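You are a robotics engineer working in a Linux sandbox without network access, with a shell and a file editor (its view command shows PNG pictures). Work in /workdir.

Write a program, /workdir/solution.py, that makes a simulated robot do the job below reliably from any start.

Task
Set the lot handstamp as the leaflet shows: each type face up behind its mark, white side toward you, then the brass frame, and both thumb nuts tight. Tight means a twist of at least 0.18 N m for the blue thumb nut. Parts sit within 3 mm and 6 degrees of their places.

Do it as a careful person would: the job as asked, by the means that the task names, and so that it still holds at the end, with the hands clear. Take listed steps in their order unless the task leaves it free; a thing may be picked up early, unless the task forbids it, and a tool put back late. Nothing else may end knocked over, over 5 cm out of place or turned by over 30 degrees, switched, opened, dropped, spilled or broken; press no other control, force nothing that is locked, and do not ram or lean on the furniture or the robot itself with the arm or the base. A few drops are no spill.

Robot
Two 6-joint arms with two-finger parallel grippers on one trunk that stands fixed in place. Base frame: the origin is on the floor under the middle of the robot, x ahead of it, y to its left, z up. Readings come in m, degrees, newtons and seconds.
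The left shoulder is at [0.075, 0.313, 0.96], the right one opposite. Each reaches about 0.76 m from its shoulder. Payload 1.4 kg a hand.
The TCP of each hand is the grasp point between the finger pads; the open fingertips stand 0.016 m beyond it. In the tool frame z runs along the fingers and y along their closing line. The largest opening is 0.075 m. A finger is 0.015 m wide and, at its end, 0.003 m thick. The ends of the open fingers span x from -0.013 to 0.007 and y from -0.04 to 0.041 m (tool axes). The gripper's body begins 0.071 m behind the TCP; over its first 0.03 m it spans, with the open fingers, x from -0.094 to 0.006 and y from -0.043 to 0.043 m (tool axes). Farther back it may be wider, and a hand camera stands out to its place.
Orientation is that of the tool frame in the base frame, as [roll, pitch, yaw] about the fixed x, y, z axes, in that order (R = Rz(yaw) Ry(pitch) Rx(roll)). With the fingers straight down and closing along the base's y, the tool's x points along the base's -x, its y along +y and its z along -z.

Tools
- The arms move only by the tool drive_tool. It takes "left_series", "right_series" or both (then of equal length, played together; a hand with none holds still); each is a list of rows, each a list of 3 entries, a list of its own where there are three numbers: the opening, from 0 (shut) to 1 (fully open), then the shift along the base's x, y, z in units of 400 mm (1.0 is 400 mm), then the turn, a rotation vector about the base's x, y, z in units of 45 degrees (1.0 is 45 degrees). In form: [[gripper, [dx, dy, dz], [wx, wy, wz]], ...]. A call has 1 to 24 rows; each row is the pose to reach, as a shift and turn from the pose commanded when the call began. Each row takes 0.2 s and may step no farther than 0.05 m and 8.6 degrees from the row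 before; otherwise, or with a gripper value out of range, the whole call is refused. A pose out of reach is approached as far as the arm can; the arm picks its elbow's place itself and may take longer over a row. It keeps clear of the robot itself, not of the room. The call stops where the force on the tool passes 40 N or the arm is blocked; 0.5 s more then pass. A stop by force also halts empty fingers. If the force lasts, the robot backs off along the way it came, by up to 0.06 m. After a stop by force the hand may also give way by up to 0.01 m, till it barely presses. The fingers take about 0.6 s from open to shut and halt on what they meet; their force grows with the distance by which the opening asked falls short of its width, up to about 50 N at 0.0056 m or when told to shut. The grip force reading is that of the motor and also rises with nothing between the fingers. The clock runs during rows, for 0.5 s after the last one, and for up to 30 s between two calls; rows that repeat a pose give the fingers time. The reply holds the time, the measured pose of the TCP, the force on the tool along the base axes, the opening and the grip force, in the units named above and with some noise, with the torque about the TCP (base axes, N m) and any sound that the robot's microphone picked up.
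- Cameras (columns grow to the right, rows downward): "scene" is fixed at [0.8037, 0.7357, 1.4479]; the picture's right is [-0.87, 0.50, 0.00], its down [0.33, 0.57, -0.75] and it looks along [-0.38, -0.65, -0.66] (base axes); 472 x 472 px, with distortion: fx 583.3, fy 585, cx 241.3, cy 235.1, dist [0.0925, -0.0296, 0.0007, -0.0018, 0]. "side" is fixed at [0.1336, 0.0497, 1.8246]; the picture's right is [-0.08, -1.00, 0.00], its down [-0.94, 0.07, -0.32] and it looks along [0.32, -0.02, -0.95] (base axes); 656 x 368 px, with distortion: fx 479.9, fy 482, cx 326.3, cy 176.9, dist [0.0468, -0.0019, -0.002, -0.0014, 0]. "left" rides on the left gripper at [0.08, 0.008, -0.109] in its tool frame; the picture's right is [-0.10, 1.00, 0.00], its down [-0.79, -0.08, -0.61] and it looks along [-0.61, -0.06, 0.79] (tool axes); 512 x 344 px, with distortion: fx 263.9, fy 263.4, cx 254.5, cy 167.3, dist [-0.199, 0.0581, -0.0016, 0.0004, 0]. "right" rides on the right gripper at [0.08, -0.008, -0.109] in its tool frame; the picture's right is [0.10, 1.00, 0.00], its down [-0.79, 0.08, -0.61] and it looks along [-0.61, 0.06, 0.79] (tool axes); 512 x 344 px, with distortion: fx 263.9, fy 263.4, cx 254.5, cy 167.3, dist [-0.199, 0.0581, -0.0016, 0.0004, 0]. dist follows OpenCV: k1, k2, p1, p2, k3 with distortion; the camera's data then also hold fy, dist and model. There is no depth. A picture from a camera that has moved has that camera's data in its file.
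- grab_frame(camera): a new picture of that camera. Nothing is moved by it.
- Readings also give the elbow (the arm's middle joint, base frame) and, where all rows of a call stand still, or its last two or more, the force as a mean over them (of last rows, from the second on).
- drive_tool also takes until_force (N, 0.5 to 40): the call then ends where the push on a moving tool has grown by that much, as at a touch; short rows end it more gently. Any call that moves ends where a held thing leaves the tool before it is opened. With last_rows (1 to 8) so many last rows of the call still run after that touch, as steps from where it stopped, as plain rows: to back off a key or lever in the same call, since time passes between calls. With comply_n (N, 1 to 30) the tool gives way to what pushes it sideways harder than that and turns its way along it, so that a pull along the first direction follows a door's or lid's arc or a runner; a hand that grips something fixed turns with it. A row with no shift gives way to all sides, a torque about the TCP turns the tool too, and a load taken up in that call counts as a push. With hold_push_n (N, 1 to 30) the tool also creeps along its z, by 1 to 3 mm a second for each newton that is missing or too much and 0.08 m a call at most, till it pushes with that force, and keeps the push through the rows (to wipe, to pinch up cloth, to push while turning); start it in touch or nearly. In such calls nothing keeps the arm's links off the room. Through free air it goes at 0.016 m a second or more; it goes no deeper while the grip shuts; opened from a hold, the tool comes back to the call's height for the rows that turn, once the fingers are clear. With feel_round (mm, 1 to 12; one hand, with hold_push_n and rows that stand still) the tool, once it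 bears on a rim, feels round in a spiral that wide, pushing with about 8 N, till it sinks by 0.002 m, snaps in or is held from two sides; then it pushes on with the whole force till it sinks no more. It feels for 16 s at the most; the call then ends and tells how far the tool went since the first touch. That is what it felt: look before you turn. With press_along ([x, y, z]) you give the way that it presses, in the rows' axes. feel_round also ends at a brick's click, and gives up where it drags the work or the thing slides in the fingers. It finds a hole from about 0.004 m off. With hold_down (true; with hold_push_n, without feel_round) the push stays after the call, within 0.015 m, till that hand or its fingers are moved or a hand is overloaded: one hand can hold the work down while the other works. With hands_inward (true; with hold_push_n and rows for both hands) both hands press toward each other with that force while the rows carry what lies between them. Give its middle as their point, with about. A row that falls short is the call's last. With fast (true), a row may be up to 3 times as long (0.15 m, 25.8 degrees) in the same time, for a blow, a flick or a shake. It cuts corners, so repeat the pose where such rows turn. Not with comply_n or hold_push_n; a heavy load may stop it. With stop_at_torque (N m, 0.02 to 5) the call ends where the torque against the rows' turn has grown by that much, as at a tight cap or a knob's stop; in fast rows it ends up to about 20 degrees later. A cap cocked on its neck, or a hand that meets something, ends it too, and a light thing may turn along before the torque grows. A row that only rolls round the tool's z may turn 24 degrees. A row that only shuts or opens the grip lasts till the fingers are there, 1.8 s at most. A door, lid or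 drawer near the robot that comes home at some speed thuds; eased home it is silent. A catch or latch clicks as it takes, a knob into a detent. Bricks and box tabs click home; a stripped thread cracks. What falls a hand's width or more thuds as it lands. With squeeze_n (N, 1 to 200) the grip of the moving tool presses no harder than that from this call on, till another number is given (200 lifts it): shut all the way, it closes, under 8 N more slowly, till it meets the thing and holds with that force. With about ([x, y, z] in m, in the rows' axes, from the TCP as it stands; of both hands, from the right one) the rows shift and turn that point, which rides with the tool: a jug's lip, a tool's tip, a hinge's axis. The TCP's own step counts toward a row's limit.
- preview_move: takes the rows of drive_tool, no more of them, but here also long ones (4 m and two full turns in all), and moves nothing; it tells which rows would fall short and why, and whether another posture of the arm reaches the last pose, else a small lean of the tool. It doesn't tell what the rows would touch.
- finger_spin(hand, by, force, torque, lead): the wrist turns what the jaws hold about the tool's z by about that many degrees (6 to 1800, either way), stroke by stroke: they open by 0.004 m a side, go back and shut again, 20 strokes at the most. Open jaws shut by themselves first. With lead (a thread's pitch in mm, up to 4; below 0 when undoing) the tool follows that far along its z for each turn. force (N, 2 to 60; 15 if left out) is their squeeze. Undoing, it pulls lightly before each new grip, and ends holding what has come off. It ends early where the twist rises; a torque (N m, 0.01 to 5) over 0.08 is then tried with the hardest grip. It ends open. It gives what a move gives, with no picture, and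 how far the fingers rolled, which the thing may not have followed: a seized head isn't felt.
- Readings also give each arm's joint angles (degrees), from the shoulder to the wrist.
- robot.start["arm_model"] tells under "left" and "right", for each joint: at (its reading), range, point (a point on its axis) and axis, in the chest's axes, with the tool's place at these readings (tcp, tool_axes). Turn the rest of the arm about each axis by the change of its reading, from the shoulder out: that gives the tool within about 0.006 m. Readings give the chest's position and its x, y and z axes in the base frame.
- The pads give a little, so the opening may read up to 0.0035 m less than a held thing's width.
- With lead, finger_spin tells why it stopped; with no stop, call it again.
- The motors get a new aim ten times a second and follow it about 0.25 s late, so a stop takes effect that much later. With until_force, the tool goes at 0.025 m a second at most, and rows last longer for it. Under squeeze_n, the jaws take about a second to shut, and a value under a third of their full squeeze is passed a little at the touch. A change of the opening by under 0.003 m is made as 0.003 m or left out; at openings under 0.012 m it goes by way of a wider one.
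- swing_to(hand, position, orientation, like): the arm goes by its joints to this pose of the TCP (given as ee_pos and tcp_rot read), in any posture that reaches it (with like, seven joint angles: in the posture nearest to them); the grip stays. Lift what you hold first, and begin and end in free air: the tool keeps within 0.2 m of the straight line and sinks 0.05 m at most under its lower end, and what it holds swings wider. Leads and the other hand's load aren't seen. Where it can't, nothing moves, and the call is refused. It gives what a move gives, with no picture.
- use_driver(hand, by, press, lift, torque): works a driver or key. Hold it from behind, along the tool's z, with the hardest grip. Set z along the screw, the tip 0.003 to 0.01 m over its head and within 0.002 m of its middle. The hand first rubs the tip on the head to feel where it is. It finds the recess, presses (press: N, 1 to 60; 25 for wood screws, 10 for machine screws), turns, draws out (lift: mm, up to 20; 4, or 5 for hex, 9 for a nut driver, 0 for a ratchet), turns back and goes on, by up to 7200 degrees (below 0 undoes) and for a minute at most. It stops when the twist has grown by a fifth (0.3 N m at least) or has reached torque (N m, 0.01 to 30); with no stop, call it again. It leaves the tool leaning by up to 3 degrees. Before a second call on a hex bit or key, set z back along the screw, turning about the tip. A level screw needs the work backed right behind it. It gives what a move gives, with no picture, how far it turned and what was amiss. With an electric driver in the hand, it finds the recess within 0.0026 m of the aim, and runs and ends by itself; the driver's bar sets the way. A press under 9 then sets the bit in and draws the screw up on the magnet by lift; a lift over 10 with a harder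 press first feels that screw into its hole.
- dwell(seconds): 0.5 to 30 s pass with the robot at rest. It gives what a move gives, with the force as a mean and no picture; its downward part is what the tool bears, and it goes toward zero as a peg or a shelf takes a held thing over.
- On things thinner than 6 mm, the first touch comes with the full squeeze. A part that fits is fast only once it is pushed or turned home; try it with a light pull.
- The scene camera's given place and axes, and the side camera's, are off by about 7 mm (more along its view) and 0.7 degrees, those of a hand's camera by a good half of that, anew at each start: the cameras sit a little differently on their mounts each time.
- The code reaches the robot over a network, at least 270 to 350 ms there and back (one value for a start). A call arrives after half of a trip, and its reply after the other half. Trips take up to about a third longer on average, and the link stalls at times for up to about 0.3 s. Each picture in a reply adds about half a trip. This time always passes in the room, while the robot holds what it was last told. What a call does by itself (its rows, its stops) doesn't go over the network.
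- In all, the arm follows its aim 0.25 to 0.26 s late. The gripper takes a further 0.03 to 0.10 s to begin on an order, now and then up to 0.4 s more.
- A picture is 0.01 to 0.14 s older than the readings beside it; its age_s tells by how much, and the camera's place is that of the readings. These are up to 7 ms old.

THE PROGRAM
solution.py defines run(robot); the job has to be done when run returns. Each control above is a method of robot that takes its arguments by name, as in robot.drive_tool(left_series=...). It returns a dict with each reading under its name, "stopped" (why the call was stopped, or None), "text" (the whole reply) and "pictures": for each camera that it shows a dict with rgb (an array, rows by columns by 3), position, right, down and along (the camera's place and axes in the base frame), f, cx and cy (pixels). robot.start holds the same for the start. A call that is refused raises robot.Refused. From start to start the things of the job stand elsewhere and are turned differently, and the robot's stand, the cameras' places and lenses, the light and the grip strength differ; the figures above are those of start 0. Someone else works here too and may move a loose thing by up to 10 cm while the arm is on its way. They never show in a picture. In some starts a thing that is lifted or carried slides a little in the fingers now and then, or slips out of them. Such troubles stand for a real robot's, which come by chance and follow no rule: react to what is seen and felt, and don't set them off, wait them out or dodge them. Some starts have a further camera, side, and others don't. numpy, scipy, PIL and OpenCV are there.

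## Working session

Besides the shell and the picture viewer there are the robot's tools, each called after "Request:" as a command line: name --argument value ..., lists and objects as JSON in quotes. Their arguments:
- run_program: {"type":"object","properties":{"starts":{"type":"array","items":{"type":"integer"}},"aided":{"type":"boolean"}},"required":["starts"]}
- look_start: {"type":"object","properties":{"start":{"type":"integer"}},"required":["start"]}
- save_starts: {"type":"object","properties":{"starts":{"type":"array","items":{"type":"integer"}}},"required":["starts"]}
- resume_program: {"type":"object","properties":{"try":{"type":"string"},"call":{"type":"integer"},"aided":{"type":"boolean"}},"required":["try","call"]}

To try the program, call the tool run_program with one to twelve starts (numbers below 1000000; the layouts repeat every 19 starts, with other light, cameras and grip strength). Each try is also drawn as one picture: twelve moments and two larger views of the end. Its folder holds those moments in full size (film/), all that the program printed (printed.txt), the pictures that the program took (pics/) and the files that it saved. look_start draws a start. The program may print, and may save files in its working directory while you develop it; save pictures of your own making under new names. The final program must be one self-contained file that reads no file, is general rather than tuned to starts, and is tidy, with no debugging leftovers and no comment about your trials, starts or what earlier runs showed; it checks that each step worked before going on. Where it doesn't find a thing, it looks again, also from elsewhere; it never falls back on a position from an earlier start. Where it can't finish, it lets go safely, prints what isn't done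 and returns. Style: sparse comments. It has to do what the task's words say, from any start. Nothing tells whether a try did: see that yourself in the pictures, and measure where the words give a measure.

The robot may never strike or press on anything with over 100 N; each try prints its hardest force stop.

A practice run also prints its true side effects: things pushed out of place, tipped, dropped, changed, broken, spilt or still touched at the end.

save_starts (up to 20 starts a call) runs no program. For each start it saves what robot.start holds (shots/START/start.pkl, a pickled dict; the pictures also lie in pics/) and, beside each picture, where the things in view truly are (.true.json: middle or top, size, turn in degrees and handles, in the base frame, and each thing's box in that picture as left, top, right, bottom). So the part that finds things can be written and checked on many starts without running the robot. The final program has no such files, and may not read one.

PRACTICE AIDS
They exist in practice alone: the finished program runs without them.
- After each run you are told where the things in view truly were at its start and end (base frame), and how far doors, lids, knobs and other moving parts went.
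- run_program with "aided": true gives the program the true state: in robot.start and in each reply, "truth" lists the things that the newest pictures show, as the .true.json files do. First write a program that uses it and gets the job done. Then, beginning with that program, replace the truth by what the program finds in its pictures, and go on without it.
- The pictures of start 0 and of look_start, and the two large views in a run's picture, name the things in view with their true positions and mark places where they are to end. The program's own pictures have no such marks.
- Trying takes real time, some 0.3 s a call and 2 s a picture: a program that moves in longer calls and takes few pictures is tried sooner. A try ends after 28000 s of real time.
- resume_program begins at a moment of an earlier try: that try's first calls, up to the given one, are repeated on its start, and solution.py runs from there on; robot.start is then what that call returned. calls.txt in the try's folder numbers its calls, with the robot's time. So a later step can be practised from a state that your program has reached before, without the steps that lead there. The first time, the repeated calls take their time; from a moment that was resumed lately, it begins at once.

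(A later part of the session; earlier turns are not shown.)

Request:
run_program --starts '[250,252,254,256,258,262]' --aided true

```text
start 250: the program ran to its end; ended at 2771 s after 1126 calls; force stops 0; side effects: none; picture: runs/060_start250/film.png
truly, at the start (base frame, m): figure nine type middle [0.483, 0.405, 0.74], turned -90.0 degrees; figure two type middle [0.483, 0.317, 0.74], turned -90.0 degrees; letter l type middle [0.483, 0.273, 0.74], turned -90.0 degrees; figure three type middle [0.545, 0.361, 0.74], turned -90.0 degrees; figure seven type middle [0.545, 0.317, 0.74], turned -90.0 degrees; figure four type middle [0.545, 0.273, 0.74], turned -90.0 degrees; letter t type middle [0.483, -0.161, 0.74], turned -90.0 degrees; letter o type middle [0.484, -0.216, 0.74], turned -27.0 degrees; brass clamp frame middle [0.643, -0.113, 0.738], turned -90.0 degrees; blue thumb nut middle [0.553, -0.095, 0.728], turned -90.0 degrees; blue thumb nut middle [0.553, -0.165, 0.728], turned -90.0 degrees; packing carton front flap middle [0.57, 0.565, 0.87], turned to 6.0 degrees (shut -90.0, open 60.0); letter e type middle [0.483, 0.361, 0.74], turned -90.0 degrees; figure five type middle [0.545, 0.405, 0.74], turned -90.0 degrees; packing carton right flap middle [0.63, 0.481, 0.866], turned to 5.0 degrees (shut -90.0, open 60.0); figure one type middle [0.483, -0.117, 0.74], turned -90.0 degrees
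truly, at the end (base frame, m): figure nine type middle [0.528, 0.135, 0.756], turned -91.0 degrees; figure two type middle [0.528, 0.121, 0.756], turned -91.0 degrees; letter l type middle [0.528, 0.051, 0.756], turned -90.0 degrees; figure three type middle [0.528, 0.149, 0.756], turned -90.0 degrees; figure seven type middle [0.528, 0.107, 0.756], turned -91.0 degrees; figure four type middle [0.528, 0.092, 0.756], turned -90.0 degrees; letter t type middle [0.528, 0.079, 0.756], turned -90.0 degrees; letter o type middle [0.528, 0.065, 0.756], turned -90.0 degrees; brass clamp frame middle [0.528, 0.101, 0.752], turned 90.0 degrees; blue thumb nut middle [0.529, 0.195, 0.762], turned -100.0 degrees; blue thumb nut middle [0.524, -0.04, 0.728], turned 35.0 degrees; letter e type middle [0.483, 0.361, 0.74], turned -90.0 degrees; packing carton front flap middle [0.57, 0.565, 0.87], turned to 6.0 degrees (shut -90.0, open 60.0); figure five type middle [0.545, 0.405, 0.74], turned -90.0 degrees; packing carton right flap middle [0.63, 0.481, 0.866], turned to 5.0 degrees (shut -90.0, open 60.0)
truly, parts that move: packing carton front flap turns from -90 (shut) to 60 (open) degrees: 6 at the start, 6 to 6 on the way, 6 at the end; packing carton right flap turns from -90 (shut) to 60 (open) degrees: 5 at the start, 5 to 5 on the way, 5 at the end; packing carton left flap turns from -90 (shut) to 60 (open) degrees: 7 at the start, 7 to 7 on the way, 7 at the end
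Trouble: dropped
Trouble: dropped
Trouble: dropped
Trouble: dropped
Trouble: the type 9 was not found
Trouble: the type 9 was not found
Trouble: the type 9 was not found
Trouble: missed the type ?
Trouble: dropped
Trouble: dropped
Trouble: dropped
Trouble: no way to take the nut
Trouble: no way to take the nut
Trouble: no way to take the nut
Trouble: no way to take the nut
Trouble: no way to take the nut
Trouble: no way to take the nut
Stopped: no way to take the nut
Not done: a tight thumb nut

start 252: the program ran to its end; ended at 1110 s after 427 calls; force stops 0; side effects: none; picture: runs/060_start252/film.png
truly, at the start (base frame, m): figure nine type middle [0.383, 0.205, 0.74], turned -90.0 degrees; figure two type middle [0.383, 0.117, 0.74], turned -90.0 degrees; letter l type middle [0.383, 0.073, 0.74], turned -90.0 degrees; figure three type middle [0.445, 0.161, 0.74], turned -90.0 degrees; figure seven type middle [0.445, 0.117, 0.74], turned -90.0 degrees; figure four type middle [0.445, 0.058, 0.74], turned 176.0 degrees; letter t type middle [0.383, -0.361, 0.74], turned -90.0 degrees; letter o type middle [0.383, -0.405, 0.74], turned -90.0 degrees; brass clamp frame middle [0.543, -0.313, 0.738], turned -90.0 degrees; blue thumb nut middle [0.453, -0.295, 0.728], turned -90.0 degrees; blue thumb nut middle [0.471, -0.35, 0.728], turned -124.0 degrees; packing carton front flap middle [0.47, 0.365, 0.87], turned to 6.0 degrees (shut -90.0, open 60.0); packing carton left flap middle [0.53, 0.45, 0.866], turned to 7.0 degrees (shut -90.0, open 60.0); packing carton right flap middle [0.53, 0.28, 0.866], turned to 5.0 degrees (shut -90.0, open 60.0); packing carton back flap middle [0.589, 0.365, 0.87], turned to 4.0 degrees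 (shut -90.0, open 60.0); packing carton middle [0.53, 0.365, 0.773], turned -90.0 degrees
truly, at the end (base frame, m): figure nine type middle [0.428, -0.064, 0.756], turned -90.0 degrees; figure two type middle [0.428, -0.078, 0.756], turned -90.0 degrees; letter l type middle [0.383, 0.073, 0.74], turned -90.0 degrees; figure three type middle [0.428, -0.05, 0.756], turned -90.0 degrees; figure seven type middle [0.239, 0.027, 0.717], turned -5.0 degrees; figure four type middle [0.445, 0.058, 0.74], turned 176.0 degrees; letter t type middle [0.383, -0.361, 0.74], turned -90.0 degrees; letter o type middle [0.383, -0.405, 0.74], turned -90.0 degrees; brass clamp frame middle [0.543, -0.313, 0.738], turned -90.0 degrees; blue thumb nut middle [0.453, -0.295, 0.728], turned -90.0 degrees; blue thumb nut middle [0.471, -0.35, 0.728], turned -124.0 degrees; packing carton front flap middle [0.47, 0.365, 0.87], turned to 6.0 degrees (shut -90.0, open 60.0); packing carton left flap middle [0.53, 0.45, 0.866], turned to 7.0 degrees (shut -90.0, open 60.0); dispatch card middle [0.43, 0.6, 0.71], turned -87.0 degrees; figure one type middle [0.383, -0.317, 0.74], turned -90.0 degrees; letter f type middle [0.383, -0.273, 0.74], turned -90.0 degrees
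truly, parts that move: packing carton front flap turns from -90 (shut) to 60 (open) degrees: 6 at the start, 6 to 6 on the way, 6 at the end; packing carton left flap turns from -90 (shut) to 60 (open) degrees: 7 at the start, 7 to 7 on the way, 7 at the end; packing carton right flap turns from -90 (shut) to 60 (open) degrees: 5 at the start, 5 to 5 on the way, 5 at the end; packing carton back flap turns from -90 (shut) to 60 (open) degrees: 4 at the start, 4 to 4 on the way, 4 at the end
Trouble: dropped
Trouble: a pose was out of reach
Trouble: a pose was out of reach
Trouble: no room for the fingers at the type ?
Trouble: no room for the fingers at the type ?
Trouble: a pose was out of reach
Trouble: dropped
Trouble: the type 7 was not found
Trouble: a pose was out of reach
Trouble: no room for the fingers at the type ?
Trouble: a pose was out of reach
Trouble: a pose was out of reach
Trouble: no way to take the type 7
Trouble: missed the type ?
Stopped: missed the type ?
Not done: type 7, type 4, type T, type O, type L, the brass frame, a tight thumb nut, a tight thumb nut

start 254: the program ran to its end; ended at 2450 s after 1131 calls; force stops 0; side effects: none; picture: runs/060_start254/film.png
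truly, at the start (base frame, m): figure nine type middle [0.383, 0.205, 0.74], turned -90.0 degrees; figure two type middle [0.383, 0.117, 0.74], turned -90.0 degrees; letter l type middle [0.383, 0.073, 0.74], turned -90.0 degrees; figure three type middle [0.445, 0.161, 0.74], turned -90.0 degrees; figure seven type middle [0.445, 0.117, 0.74], turned -90.0 degrees; figure four type middle [0.445, 0.073, 0.74], turned -90.0 degrees; letter t type middle [0.383, -0.361, 0.74], turned -90.0 degrees; letter o type middle [0.383, -0.405, 0.74], turned -90.0 degrees; brass clamp frame middle [0.543, -0.313, 0.738], turned -90.0 degrees; blue thumb nut middle [0.441, -0.283, 0.728], turned 105.0 degrees; blue thumb nut middle [0.453, -0.365, 0.728], turned -90.0 degrees; packing carton front flap middle [0.47, 0.365, 0.87], turned to 6.0 degrees (shut -90.0, open 60.0); packing carton left flap middle [0.53, 0.45, 0.866], turned to 7.0 degrees (shut -90.0, open 60.0); packing carton back flap middle [0.589, 0.365, 0.87], turned to 4.0 degrees (shut -90.0, open 60.0); letter f type middle [0.383, -0.273, 0.74], turned -90.0 degrees; figure one type middle [0.383, -0.317, 0.74], turned -90.0 degrees
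truly, at the end (base frame, m): figure nine type middle [0.427, -0.065, 0.756], turned -90.0 degrees; figure two type middle [0.427, -0.079, 0.756], turned -90.0 degrees; letter l type middle [0.427, -0.149, 0.756], turned -90.0 degrees; figure three type middle [0.427, -0.051, 0.756], turned -90.0 degrees; figure seven type middle [0.427, -0.093, 0.756], turned -90.0 degrees; figure four type middle [0.427, -0.108, 0.756], turned -90.0 degrees; letter t type middle [0.427, -0.122, 0.756], turned -90.0 degrees; letter o type middle [0.427, -0.135, 0.756], turned -90.0 degrees; brass clamp frame middle [0.427, -0.099, 0.752], turned -90.0 degrees; blue thumb nut middle [0.31, -0.106, 0.722], turned -16.0 degrees; blue thumb nut middle [0.427, -0.005, 0.762], turned 26.0 degrees; packing carton front flap middle [0.47, 0.365, 0.87], turned to 6.0 degrees (shut -90.0, open 60.0); figure one type middle [0.383, -0.317, 0.74], turned -90.0 degrees; packing carton left flap middle [0.53, 0.45, 0.866], turned to 7.0 degrees (shut -90.0, open 60.0); dispatch card middle [0.43, 0.6, 0.71], turned -87.0 degrees; letter f type middle [0.383, -0.273, 0.74], turned -90.0 degrees
truly, parts that move: packing carton front flap turns from -90 (shut) to 60 (open) degrees: 6 at the start, 6 to 6 on the way, 6 at the end; packing carton left flap turns from -90 (shut) to 60 (open) degrees: 7 at the start, 7 to 7 on the way, 7 at the end; packing carton back flap turns from -90 (shut) to 60 (open) degrees: 4 at the start, 4 to 4 on the way, 4 at the end; packing carton right flap turns from -90 (shut) to 60 (open) degrees: 5 at the start, 5 to 5 on the way, 5 at the end
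Trouble: dropped
Trouble: the type O would not go into the slot
Trouble: dropped
Trouble: dropped
Trouble: dropped
Trouble: dropped
Trouble: dropped
Trouble: the nut is not where it was
Trouble: the nut was not found
Trouble: no room for the fingers at the nut
Trouble: dropped
Trouble: the nut was not found
Trouble: the nut is not where it was
Trouble: the nut is not where it was
Trouble: the nut was not found
Stopped: the nut was not found
Not done: a tight thumb nut

start 256: the program ran to its end; ended at 1780 s after 908 calls; force stops 0; side effects: none; picture: runs/060_start256/film.png
truly, at the start (base frame, m): figure nine type middle [0.383, 0.255, 0.74], turned -90.0 degrees; figure two type middle [0.383, 0.167, 0.74], turned -90.0 degrees; letter l type middle [0.383, 0.123, 0.74], turned -90.0 degrees; figure three type middle [0.445, 0.211, 0.74], turned -90.0 degrees; figure seven type middle [0.445, 0.167, 0.74], turned -90.0 degrees; figure four type middle [0.445, 0.123, 0.74], turned -90.0 degrees; letter t type middle [0.383, -0.311, 0.74], turned -90.0 degrees; letter o type middle [0.383, -0.355, 0.74], turned -90.0 degrees; brass clamp frame middle [0.543, -0.263, 0.738], turned -90.0 degrees; blue thumb nut middle [0.466, -0.232, 0.728], turned -134.0 degrees; blue thumb nut middle [0.453, -0.315, 0.728], turned -90.0 degrees; packing carton front flap middle [0.47, 0.415, 0.87], turned to 6.0 degrees (shut -90.0, open 60.0); packing carton left flap middle [0.53, 0.5, 0.866], turned to 7.0 degrees (shut -90.0, open 60.0); packing carton right flap middle [0.53, 0.33, 0.866], turned to 5.0 degrees (shut -90.0, open 60.0); packing carton back flap middle [0.589, 0.415, 0.87], turned to 4.0 degrees (shut -90.0, open 60.0);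 packing carton middle [0.53, 0.415, 0.773], turned -90.0 degrees
truly, at the end (base frame, m): figure nine type middle [0.427, -0.014, 0.756], turned -90.0 degrees; figure two type middle [0.427, -0.028, 0.756], turned -90.0 degrees; letter l type middle [0.427, -0.097, 0.756], turned -90.0 degrees; figure three type middle [0.428, 0.0, 0.756], turned -90.0 degrees; figure seven type middle [0.427, -0.042, 0.756], turned -90.0 degrees; figure four type middle [0.427, -0.056, 0.756], turned -90.0 degrees; letter t type middle [0.427, -0.069, 0.756], turned -90.0 degrees; letter o type middle [0.427, -0.083, 0.756], turned -90.0 degrees; brass clamp frame middle [0.427, -0.05, 0.752], turned -90.0 degrees; blue thumb nut middle [0.427, -0.143, 0.762], turned -49.0 degrees; blue thumb nut middle [0.428, 0.045, 0.762], turned 122.0 degrees; packing carton front flap middle [0.47, 0.415, 0.87], turned to 6.0 degrees (shut -90.0, open 60.0); packing carton left flap middle [0.53, 0.5, 0.866], turned to 7.0 degrees (shut -90.0, open 60.0); figure one type middle [0.382, -0.267, 0.74], turned -90.0 degrees; packing carton right flap middle [0.53, 0.33, 0.866], turned to 5.0 degrees (shut -90.0, open 60.0); letter f type middle [0.382, -0.223, 0.74], turned -90.0 degrees
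truly, parts that move: packing carton front flap turns from -90 (shut) to 60 (open) degrees: 6 at the start, 6 to 6 on the way, 6 at the end; packing carton left flap turns from -90 (shut) to 60 (open) degrees: 7 at the start, 7 to 7 on the way, 7 at the end; packing carton right flap turns from -90 (shut) to 60 (open) degrees: 5 at the start, 5 to 5 on the way, 5 at the end; packing carton back flap turns from -90 (shut) to 60 (open) degrees: 4 at the start, 4 to 4 on the way, 4 at the end
Trouble: dropped
Trouble: the type 9 would not go into the slot
Trouble: dropped
Trouble: dropped
Trouble: dropped
Trouble: no room for the fingers at the nut
The handstamp is set.

start 258: the program ran to its end; ended at 2325 s after 992 calls; force stops 0; side effects: none; picture: runs/060_start258/film.png
truly, at the start (base frame, m): figure nine type middle [0.483, 0.205, 0.74], turned -90.0 degrees; figure two type middle [0.483, 0.117, 0.74], turned -90.0 degrees; letter l type middle [0.483, 0.073, 0.74], turned -90.0 degrees; figure three type middle [0.545, 0.161, 0.74], turned -90.0 degrees; figure seven type middle [0.545, 0.117, 0.74], turned -90.0 degrees; figure four type middle [0.545, 0.073, 0.74], turned -90.0 degrees; letter t type middle [0.483, -0.361, 0.74], turned -90.0 degrees; letter o type middle [0.483, -0.405, 0.74], turned -90.0 degrees; brass clamp frame middle [0.643, -0.313, 0.738], turned -90.0 degrees; blue thumb nut middle [0.553, -0.295, 0.728], turned -90.0 degrees; blue thumb nut middle [0.564, -0.378, 0.728], turned 149.0 degrees; packing carton front flap middle [0.57, 0.365, 0.87], turned to 6.0 degrees (shut -90.0, open 60.0); packing carton left flap middle [0.63, 0.45, 0.866], turned to 7.0 degrees (shut -90.0, open 60.0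); dispatch card middle [0.53, 0.6, 0.71], turned -87.0 degrees; packing carton right flap middle [0.63, 0.28, 0.866], turned to 5.0 degrees (shut -90.0, open 60.0); packing carton middle [0.63, 0.365, 0.773], turned -90.0 degrees
truly, at the end (base frame, m): figure nine type middle [0.528, -0.064, 0.756], turned -90.0 degrees; figure two type middle [0.528, -0.078, 0.756], turned -90.0 degrees; letter l type middle [0.527, -0.148, 0.756], turned -90.0 degrees; figure three type middle [0.528, -0.05, 0.756], turned -90.0 degrees; figure seven type middle [0.528, -0.092, 0.756], turned -90.0 degrees; figure four type middle [0.528, -0.106, 0.756], turned -90.0 degrees; letter t type middle [0.528, -0.12, 0.756], turned -90.0 degrees; letter o type middle [0.528, -0.134, 0.756], turned -90.0 degrees; brass clamp frame middle [0.528, -0.1, 0.752], turned -90.0 degrees; blue thumb nut middle [0.48, -0.298, 0.734], turned -173.0 degrees; blue thumb nut middle [0.528, -0.005, 0.762], turned 113.0 degrees; figure one type middle [0.483, -0.317, 0.74], turned -89.0 degrees; packing carton front flap middle [0.57, 0.365, 0.87], turned to 6.0 degrees (shut -90.0, open 60.0); letter f type middle [0.483, -0.273, 0.74], turned -90.0 degrees; dispatch card middle [0.53, 0.6, 0.71], turned -87.0 degrees; packing carton left flap middle [0.63, 0.45, 0.866], turned to 7.0 degrees (shut -90.0, open 60.0)
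truly, parts that move: packing carton front flap turns from -90 (shut) to 60 (open) degrees: 6 at the start, 6 to 6 on the way, 6 at the end; packing carton left flap turns from -90 (shut) to 60 (open) degrees: 7 at the start, 7 to 7 on the way, 7 at the end; packing carton right flap turns from -90 (shut) to 60 (open) degrees: 5 at the start, 5 to 5 on the way, 5 at the end; packing carton back flap turns from -90 (shut) to 60 (open) degrees: 4 at the start, 4 to 4 on the way, 4 at the end
Trouble: dropped
Trouble: the type 9 is not where it was
Trouble: the type 9 is not where it was
Trouble: dropped
Trouble: the type ? is not where it was
Trouble: dropped
Trouble: dropped
Trouble: dropped
Trouble: the nut was not found
Trouble: no way to take the nut
Trouble: the nut was not found
Trouble: no way to take the nut
Trouble: no way to take the nut
Trouble: no room for the fingers at the nut
Trouble: no way to take the nut
Trouble: no way to take the nut
Stopped: no way to take the nut
Not done: a tight thumb nut

start 262: the program ran to its end; ended at 389 s after 113 calls; force stops 0; side effects: none; picture: runs/060_start262/film.png
truly, at the start (base frame, m): figure nine type middle [0.433, 0.305, 0.74], turned -90.0 degrees; figure two type middle [0.433, 0.217, 0.74], turned -90.0 degrees; letter l type middle [0.433, 0.173, 0.74], turned -90.0 degrees; figure three type middle [0.495, 0.261, 0.74], turned -90.0 degrees; figure seven type middle [0.495, 0.217, 0.74], turned -90.0 degrees; figure four type middle [0.495, 0.173, 0.74], turned -90.0 degrees; letter t type middle [0.433, -0.261, 0.74], turned -90.0 degrees; letter o type middle [0.433, -0.305, 0.74], turned -90.0 degrees; brass clamp frame middle [0.593, -0.213, 0.738], turned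 -90.0 degrees; blue thumb nut middle [0.503, -0.195, 0.728], turned -90.0 degrees; blue thumb nut middle [0.503, -0.265, 0.728], turned -90.0 degrees; letter e type middle [0.433, 0.261, 0.74], turned -90.0 degrees; stamp leaflet middle [0.61, 0.118, 0.867], turned -90.0 degrees; figure five type middle [0.495, 0.305, 0.74], turned -90.0 degrees; handstamp block middle [0.478, 0.0, 0.744], turned -90.0 degrees; packing carton right flap middle [0.58, 0.38, 0.866], turned to 5.0 degrees (shut -90.0, open 60.0)
truly, at the end (base frame, m): figure nine type middle [0.433, 0.305, 0.74], turned -90.0 degrees; figure two type middle [0.433, 0.217, 0.74], turned -90.0 degrees; letter l type middle [0.433, 0.173, 0.74], turned -90.0 degrees; figure three type middle [0.486, 0.191, 0.733], turned -88.0 degrees; figure seven type middle [0.495, 0.217, 0.74], turned -90.0 degrees; figure four type middle [0.495, 0.173, 0.74], turned -90.0 degrees; letter t type middle [0.433, -0.261, 0.74], turned -90.0 degrees; letter o type middle [0.433, -0.305, 0.74], turned -90.0 degrees; brass clamp frame middle [0.593, -0.213, 0.738], turned -90.0 degrees; blue thumb nut middle [0.503, -0.195, 0.728], turned -90.0 degrees; blue thumb nut middle [0.503, -0.265, 0.728], turned -90.0 degrees; packing carton front flap middle [0.52, 0.465, 0.87], turned to 6.0 degrees (shut -90.0, open 60.0); packing carton left flap middle [0.58, 0.55, 0.866], turned to 7.0 degrees (shut -90.0, open 60.0); packing carton right flap middle [0.58, 0.38, 0.866], turned to 5.0 degrees (shut -90.0, open 60.0); letter e type middle [0.433, 0.261, 0.74], turned -90.0 degrees; figure five type middle [0.495, 0.305, 0.74], turned -90.0 degrees
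truly, parts that move: packing carton right flap turns from -90 (shut) to 60 (open) degrees: 5 at the start, 5 to 5 on the way, 5 at the end; packing carton front flap turns from -90 (shut) to 60 (open) degrees: 6 at the start, 6 to 6 on the way, 6 at the end; packing carton left flap turns from -90 (shut) to 60 (open) degrees: 7 at the start, 7 to 7 on the way, 7 at the end
Trouble: dropped
Trouble: no way to take the type 3
Trouble: no way to take the type 3
Trouble: no way to take the type 3
Trouble: no way to take the type 3
Trouble: no way to take the type 3
Trouble: no way to take the type 3
Trouble: no way to take the type 3
Stopped: no way to take the type 3
Not done: type 3, type 9, type 2, type 7, type 4, type T, type O, type L, the brass frame, a tight thumb nut, a tight thumb nut
```

```bash
cd /workdir; ls; ls src tmp | head -120; wc -l src/[a-h]_*.py; ls runs | tail -30
```

```text
__pycache__
core.py
geo.py
kin.py
lib0.py
mk.sh
model0.py
pics
runs
shots
solution.py
src
start0
tmp
trk.py
src:
a_geom.py
b_model.py
c_vision.py
c_vision2.py
d_arm.py
dev.py
e_plan.py
f_bench.py
g_job.py
x1.py
x10.py
x11.py
x12.py
x13.py
x14.py
x15.py
x16.py
x2.py
x3.py
x4.py
x5.py
x6.py
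x7.py
x8.py
x9.py

tmp:
G.pkl
V.npy
a.txt
a1.py
a2.py
a3.py
b.txt
b1.py
b2.py
b3.py
b4.py
ba0.py
ba1.py
ba2.py
c1.py
core_059.py
core_before_shiny.py
crop.py
d1.txt
d2.txt
dry.py
e1.py
e2.py
e3.py
e4.py
e5.py
e6.py
ed.py
el.py
elb.py
f1.py
f2.py
f_bench.bak
faceeval.py
faceres.pkl
faceset.pkl
faceset.py
faceshow.py
fake.py
fin.py
fin2.py
flex.py
g1.py
glyph.py
glyph2.py
glyphs.pkl
h1.py
h2.py
hue.py
k1.py
k2.py
k3.py
lg.py
list.txt
lk.py
m.jpg
m.png
m1.png
m2.png
m_scene_0.png
m_scene_1.png
m_scene_2.png
m_scene_3.png
m_side_0.png
m_side_1.png
m_side_2.png
m_side_3.png
mm.py
mont.py
mount10.pkl
msgs.py
nutz.py
nutz2.py
o.png
o1.py
o1.txt
o2.txt
org.py
p.py
p1.py
p10.py
p2.py
p3.py
p4.py
p5.py
p6.py
p7.py
p8.py
p9.py
pl1.py
pl2.py
poses.pkl
    88 src/a_geom.py
   271 src/b_model.py
   283 src/c_vision.py
   192 src/c_vision2.py
   305 src/d_arm.py
   101 src/e_plan.py
   453 src/f_bench.py
   612 src/g_job.py
  2305 total
050_start188
051_start181
052_start181
053_start181
054_start186
055_start186
056_start200
056_start202
056_start205
056_start213
057_start205
057_start213
057_start219
057_start222
057_start226
058_start213
059_start230
059_start231
059_start233
059_start235
059_start237
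059_start239
059_start241
059_start243
060_start250
060_start252
060_start254
060_start256
060_start258
060_start262
```

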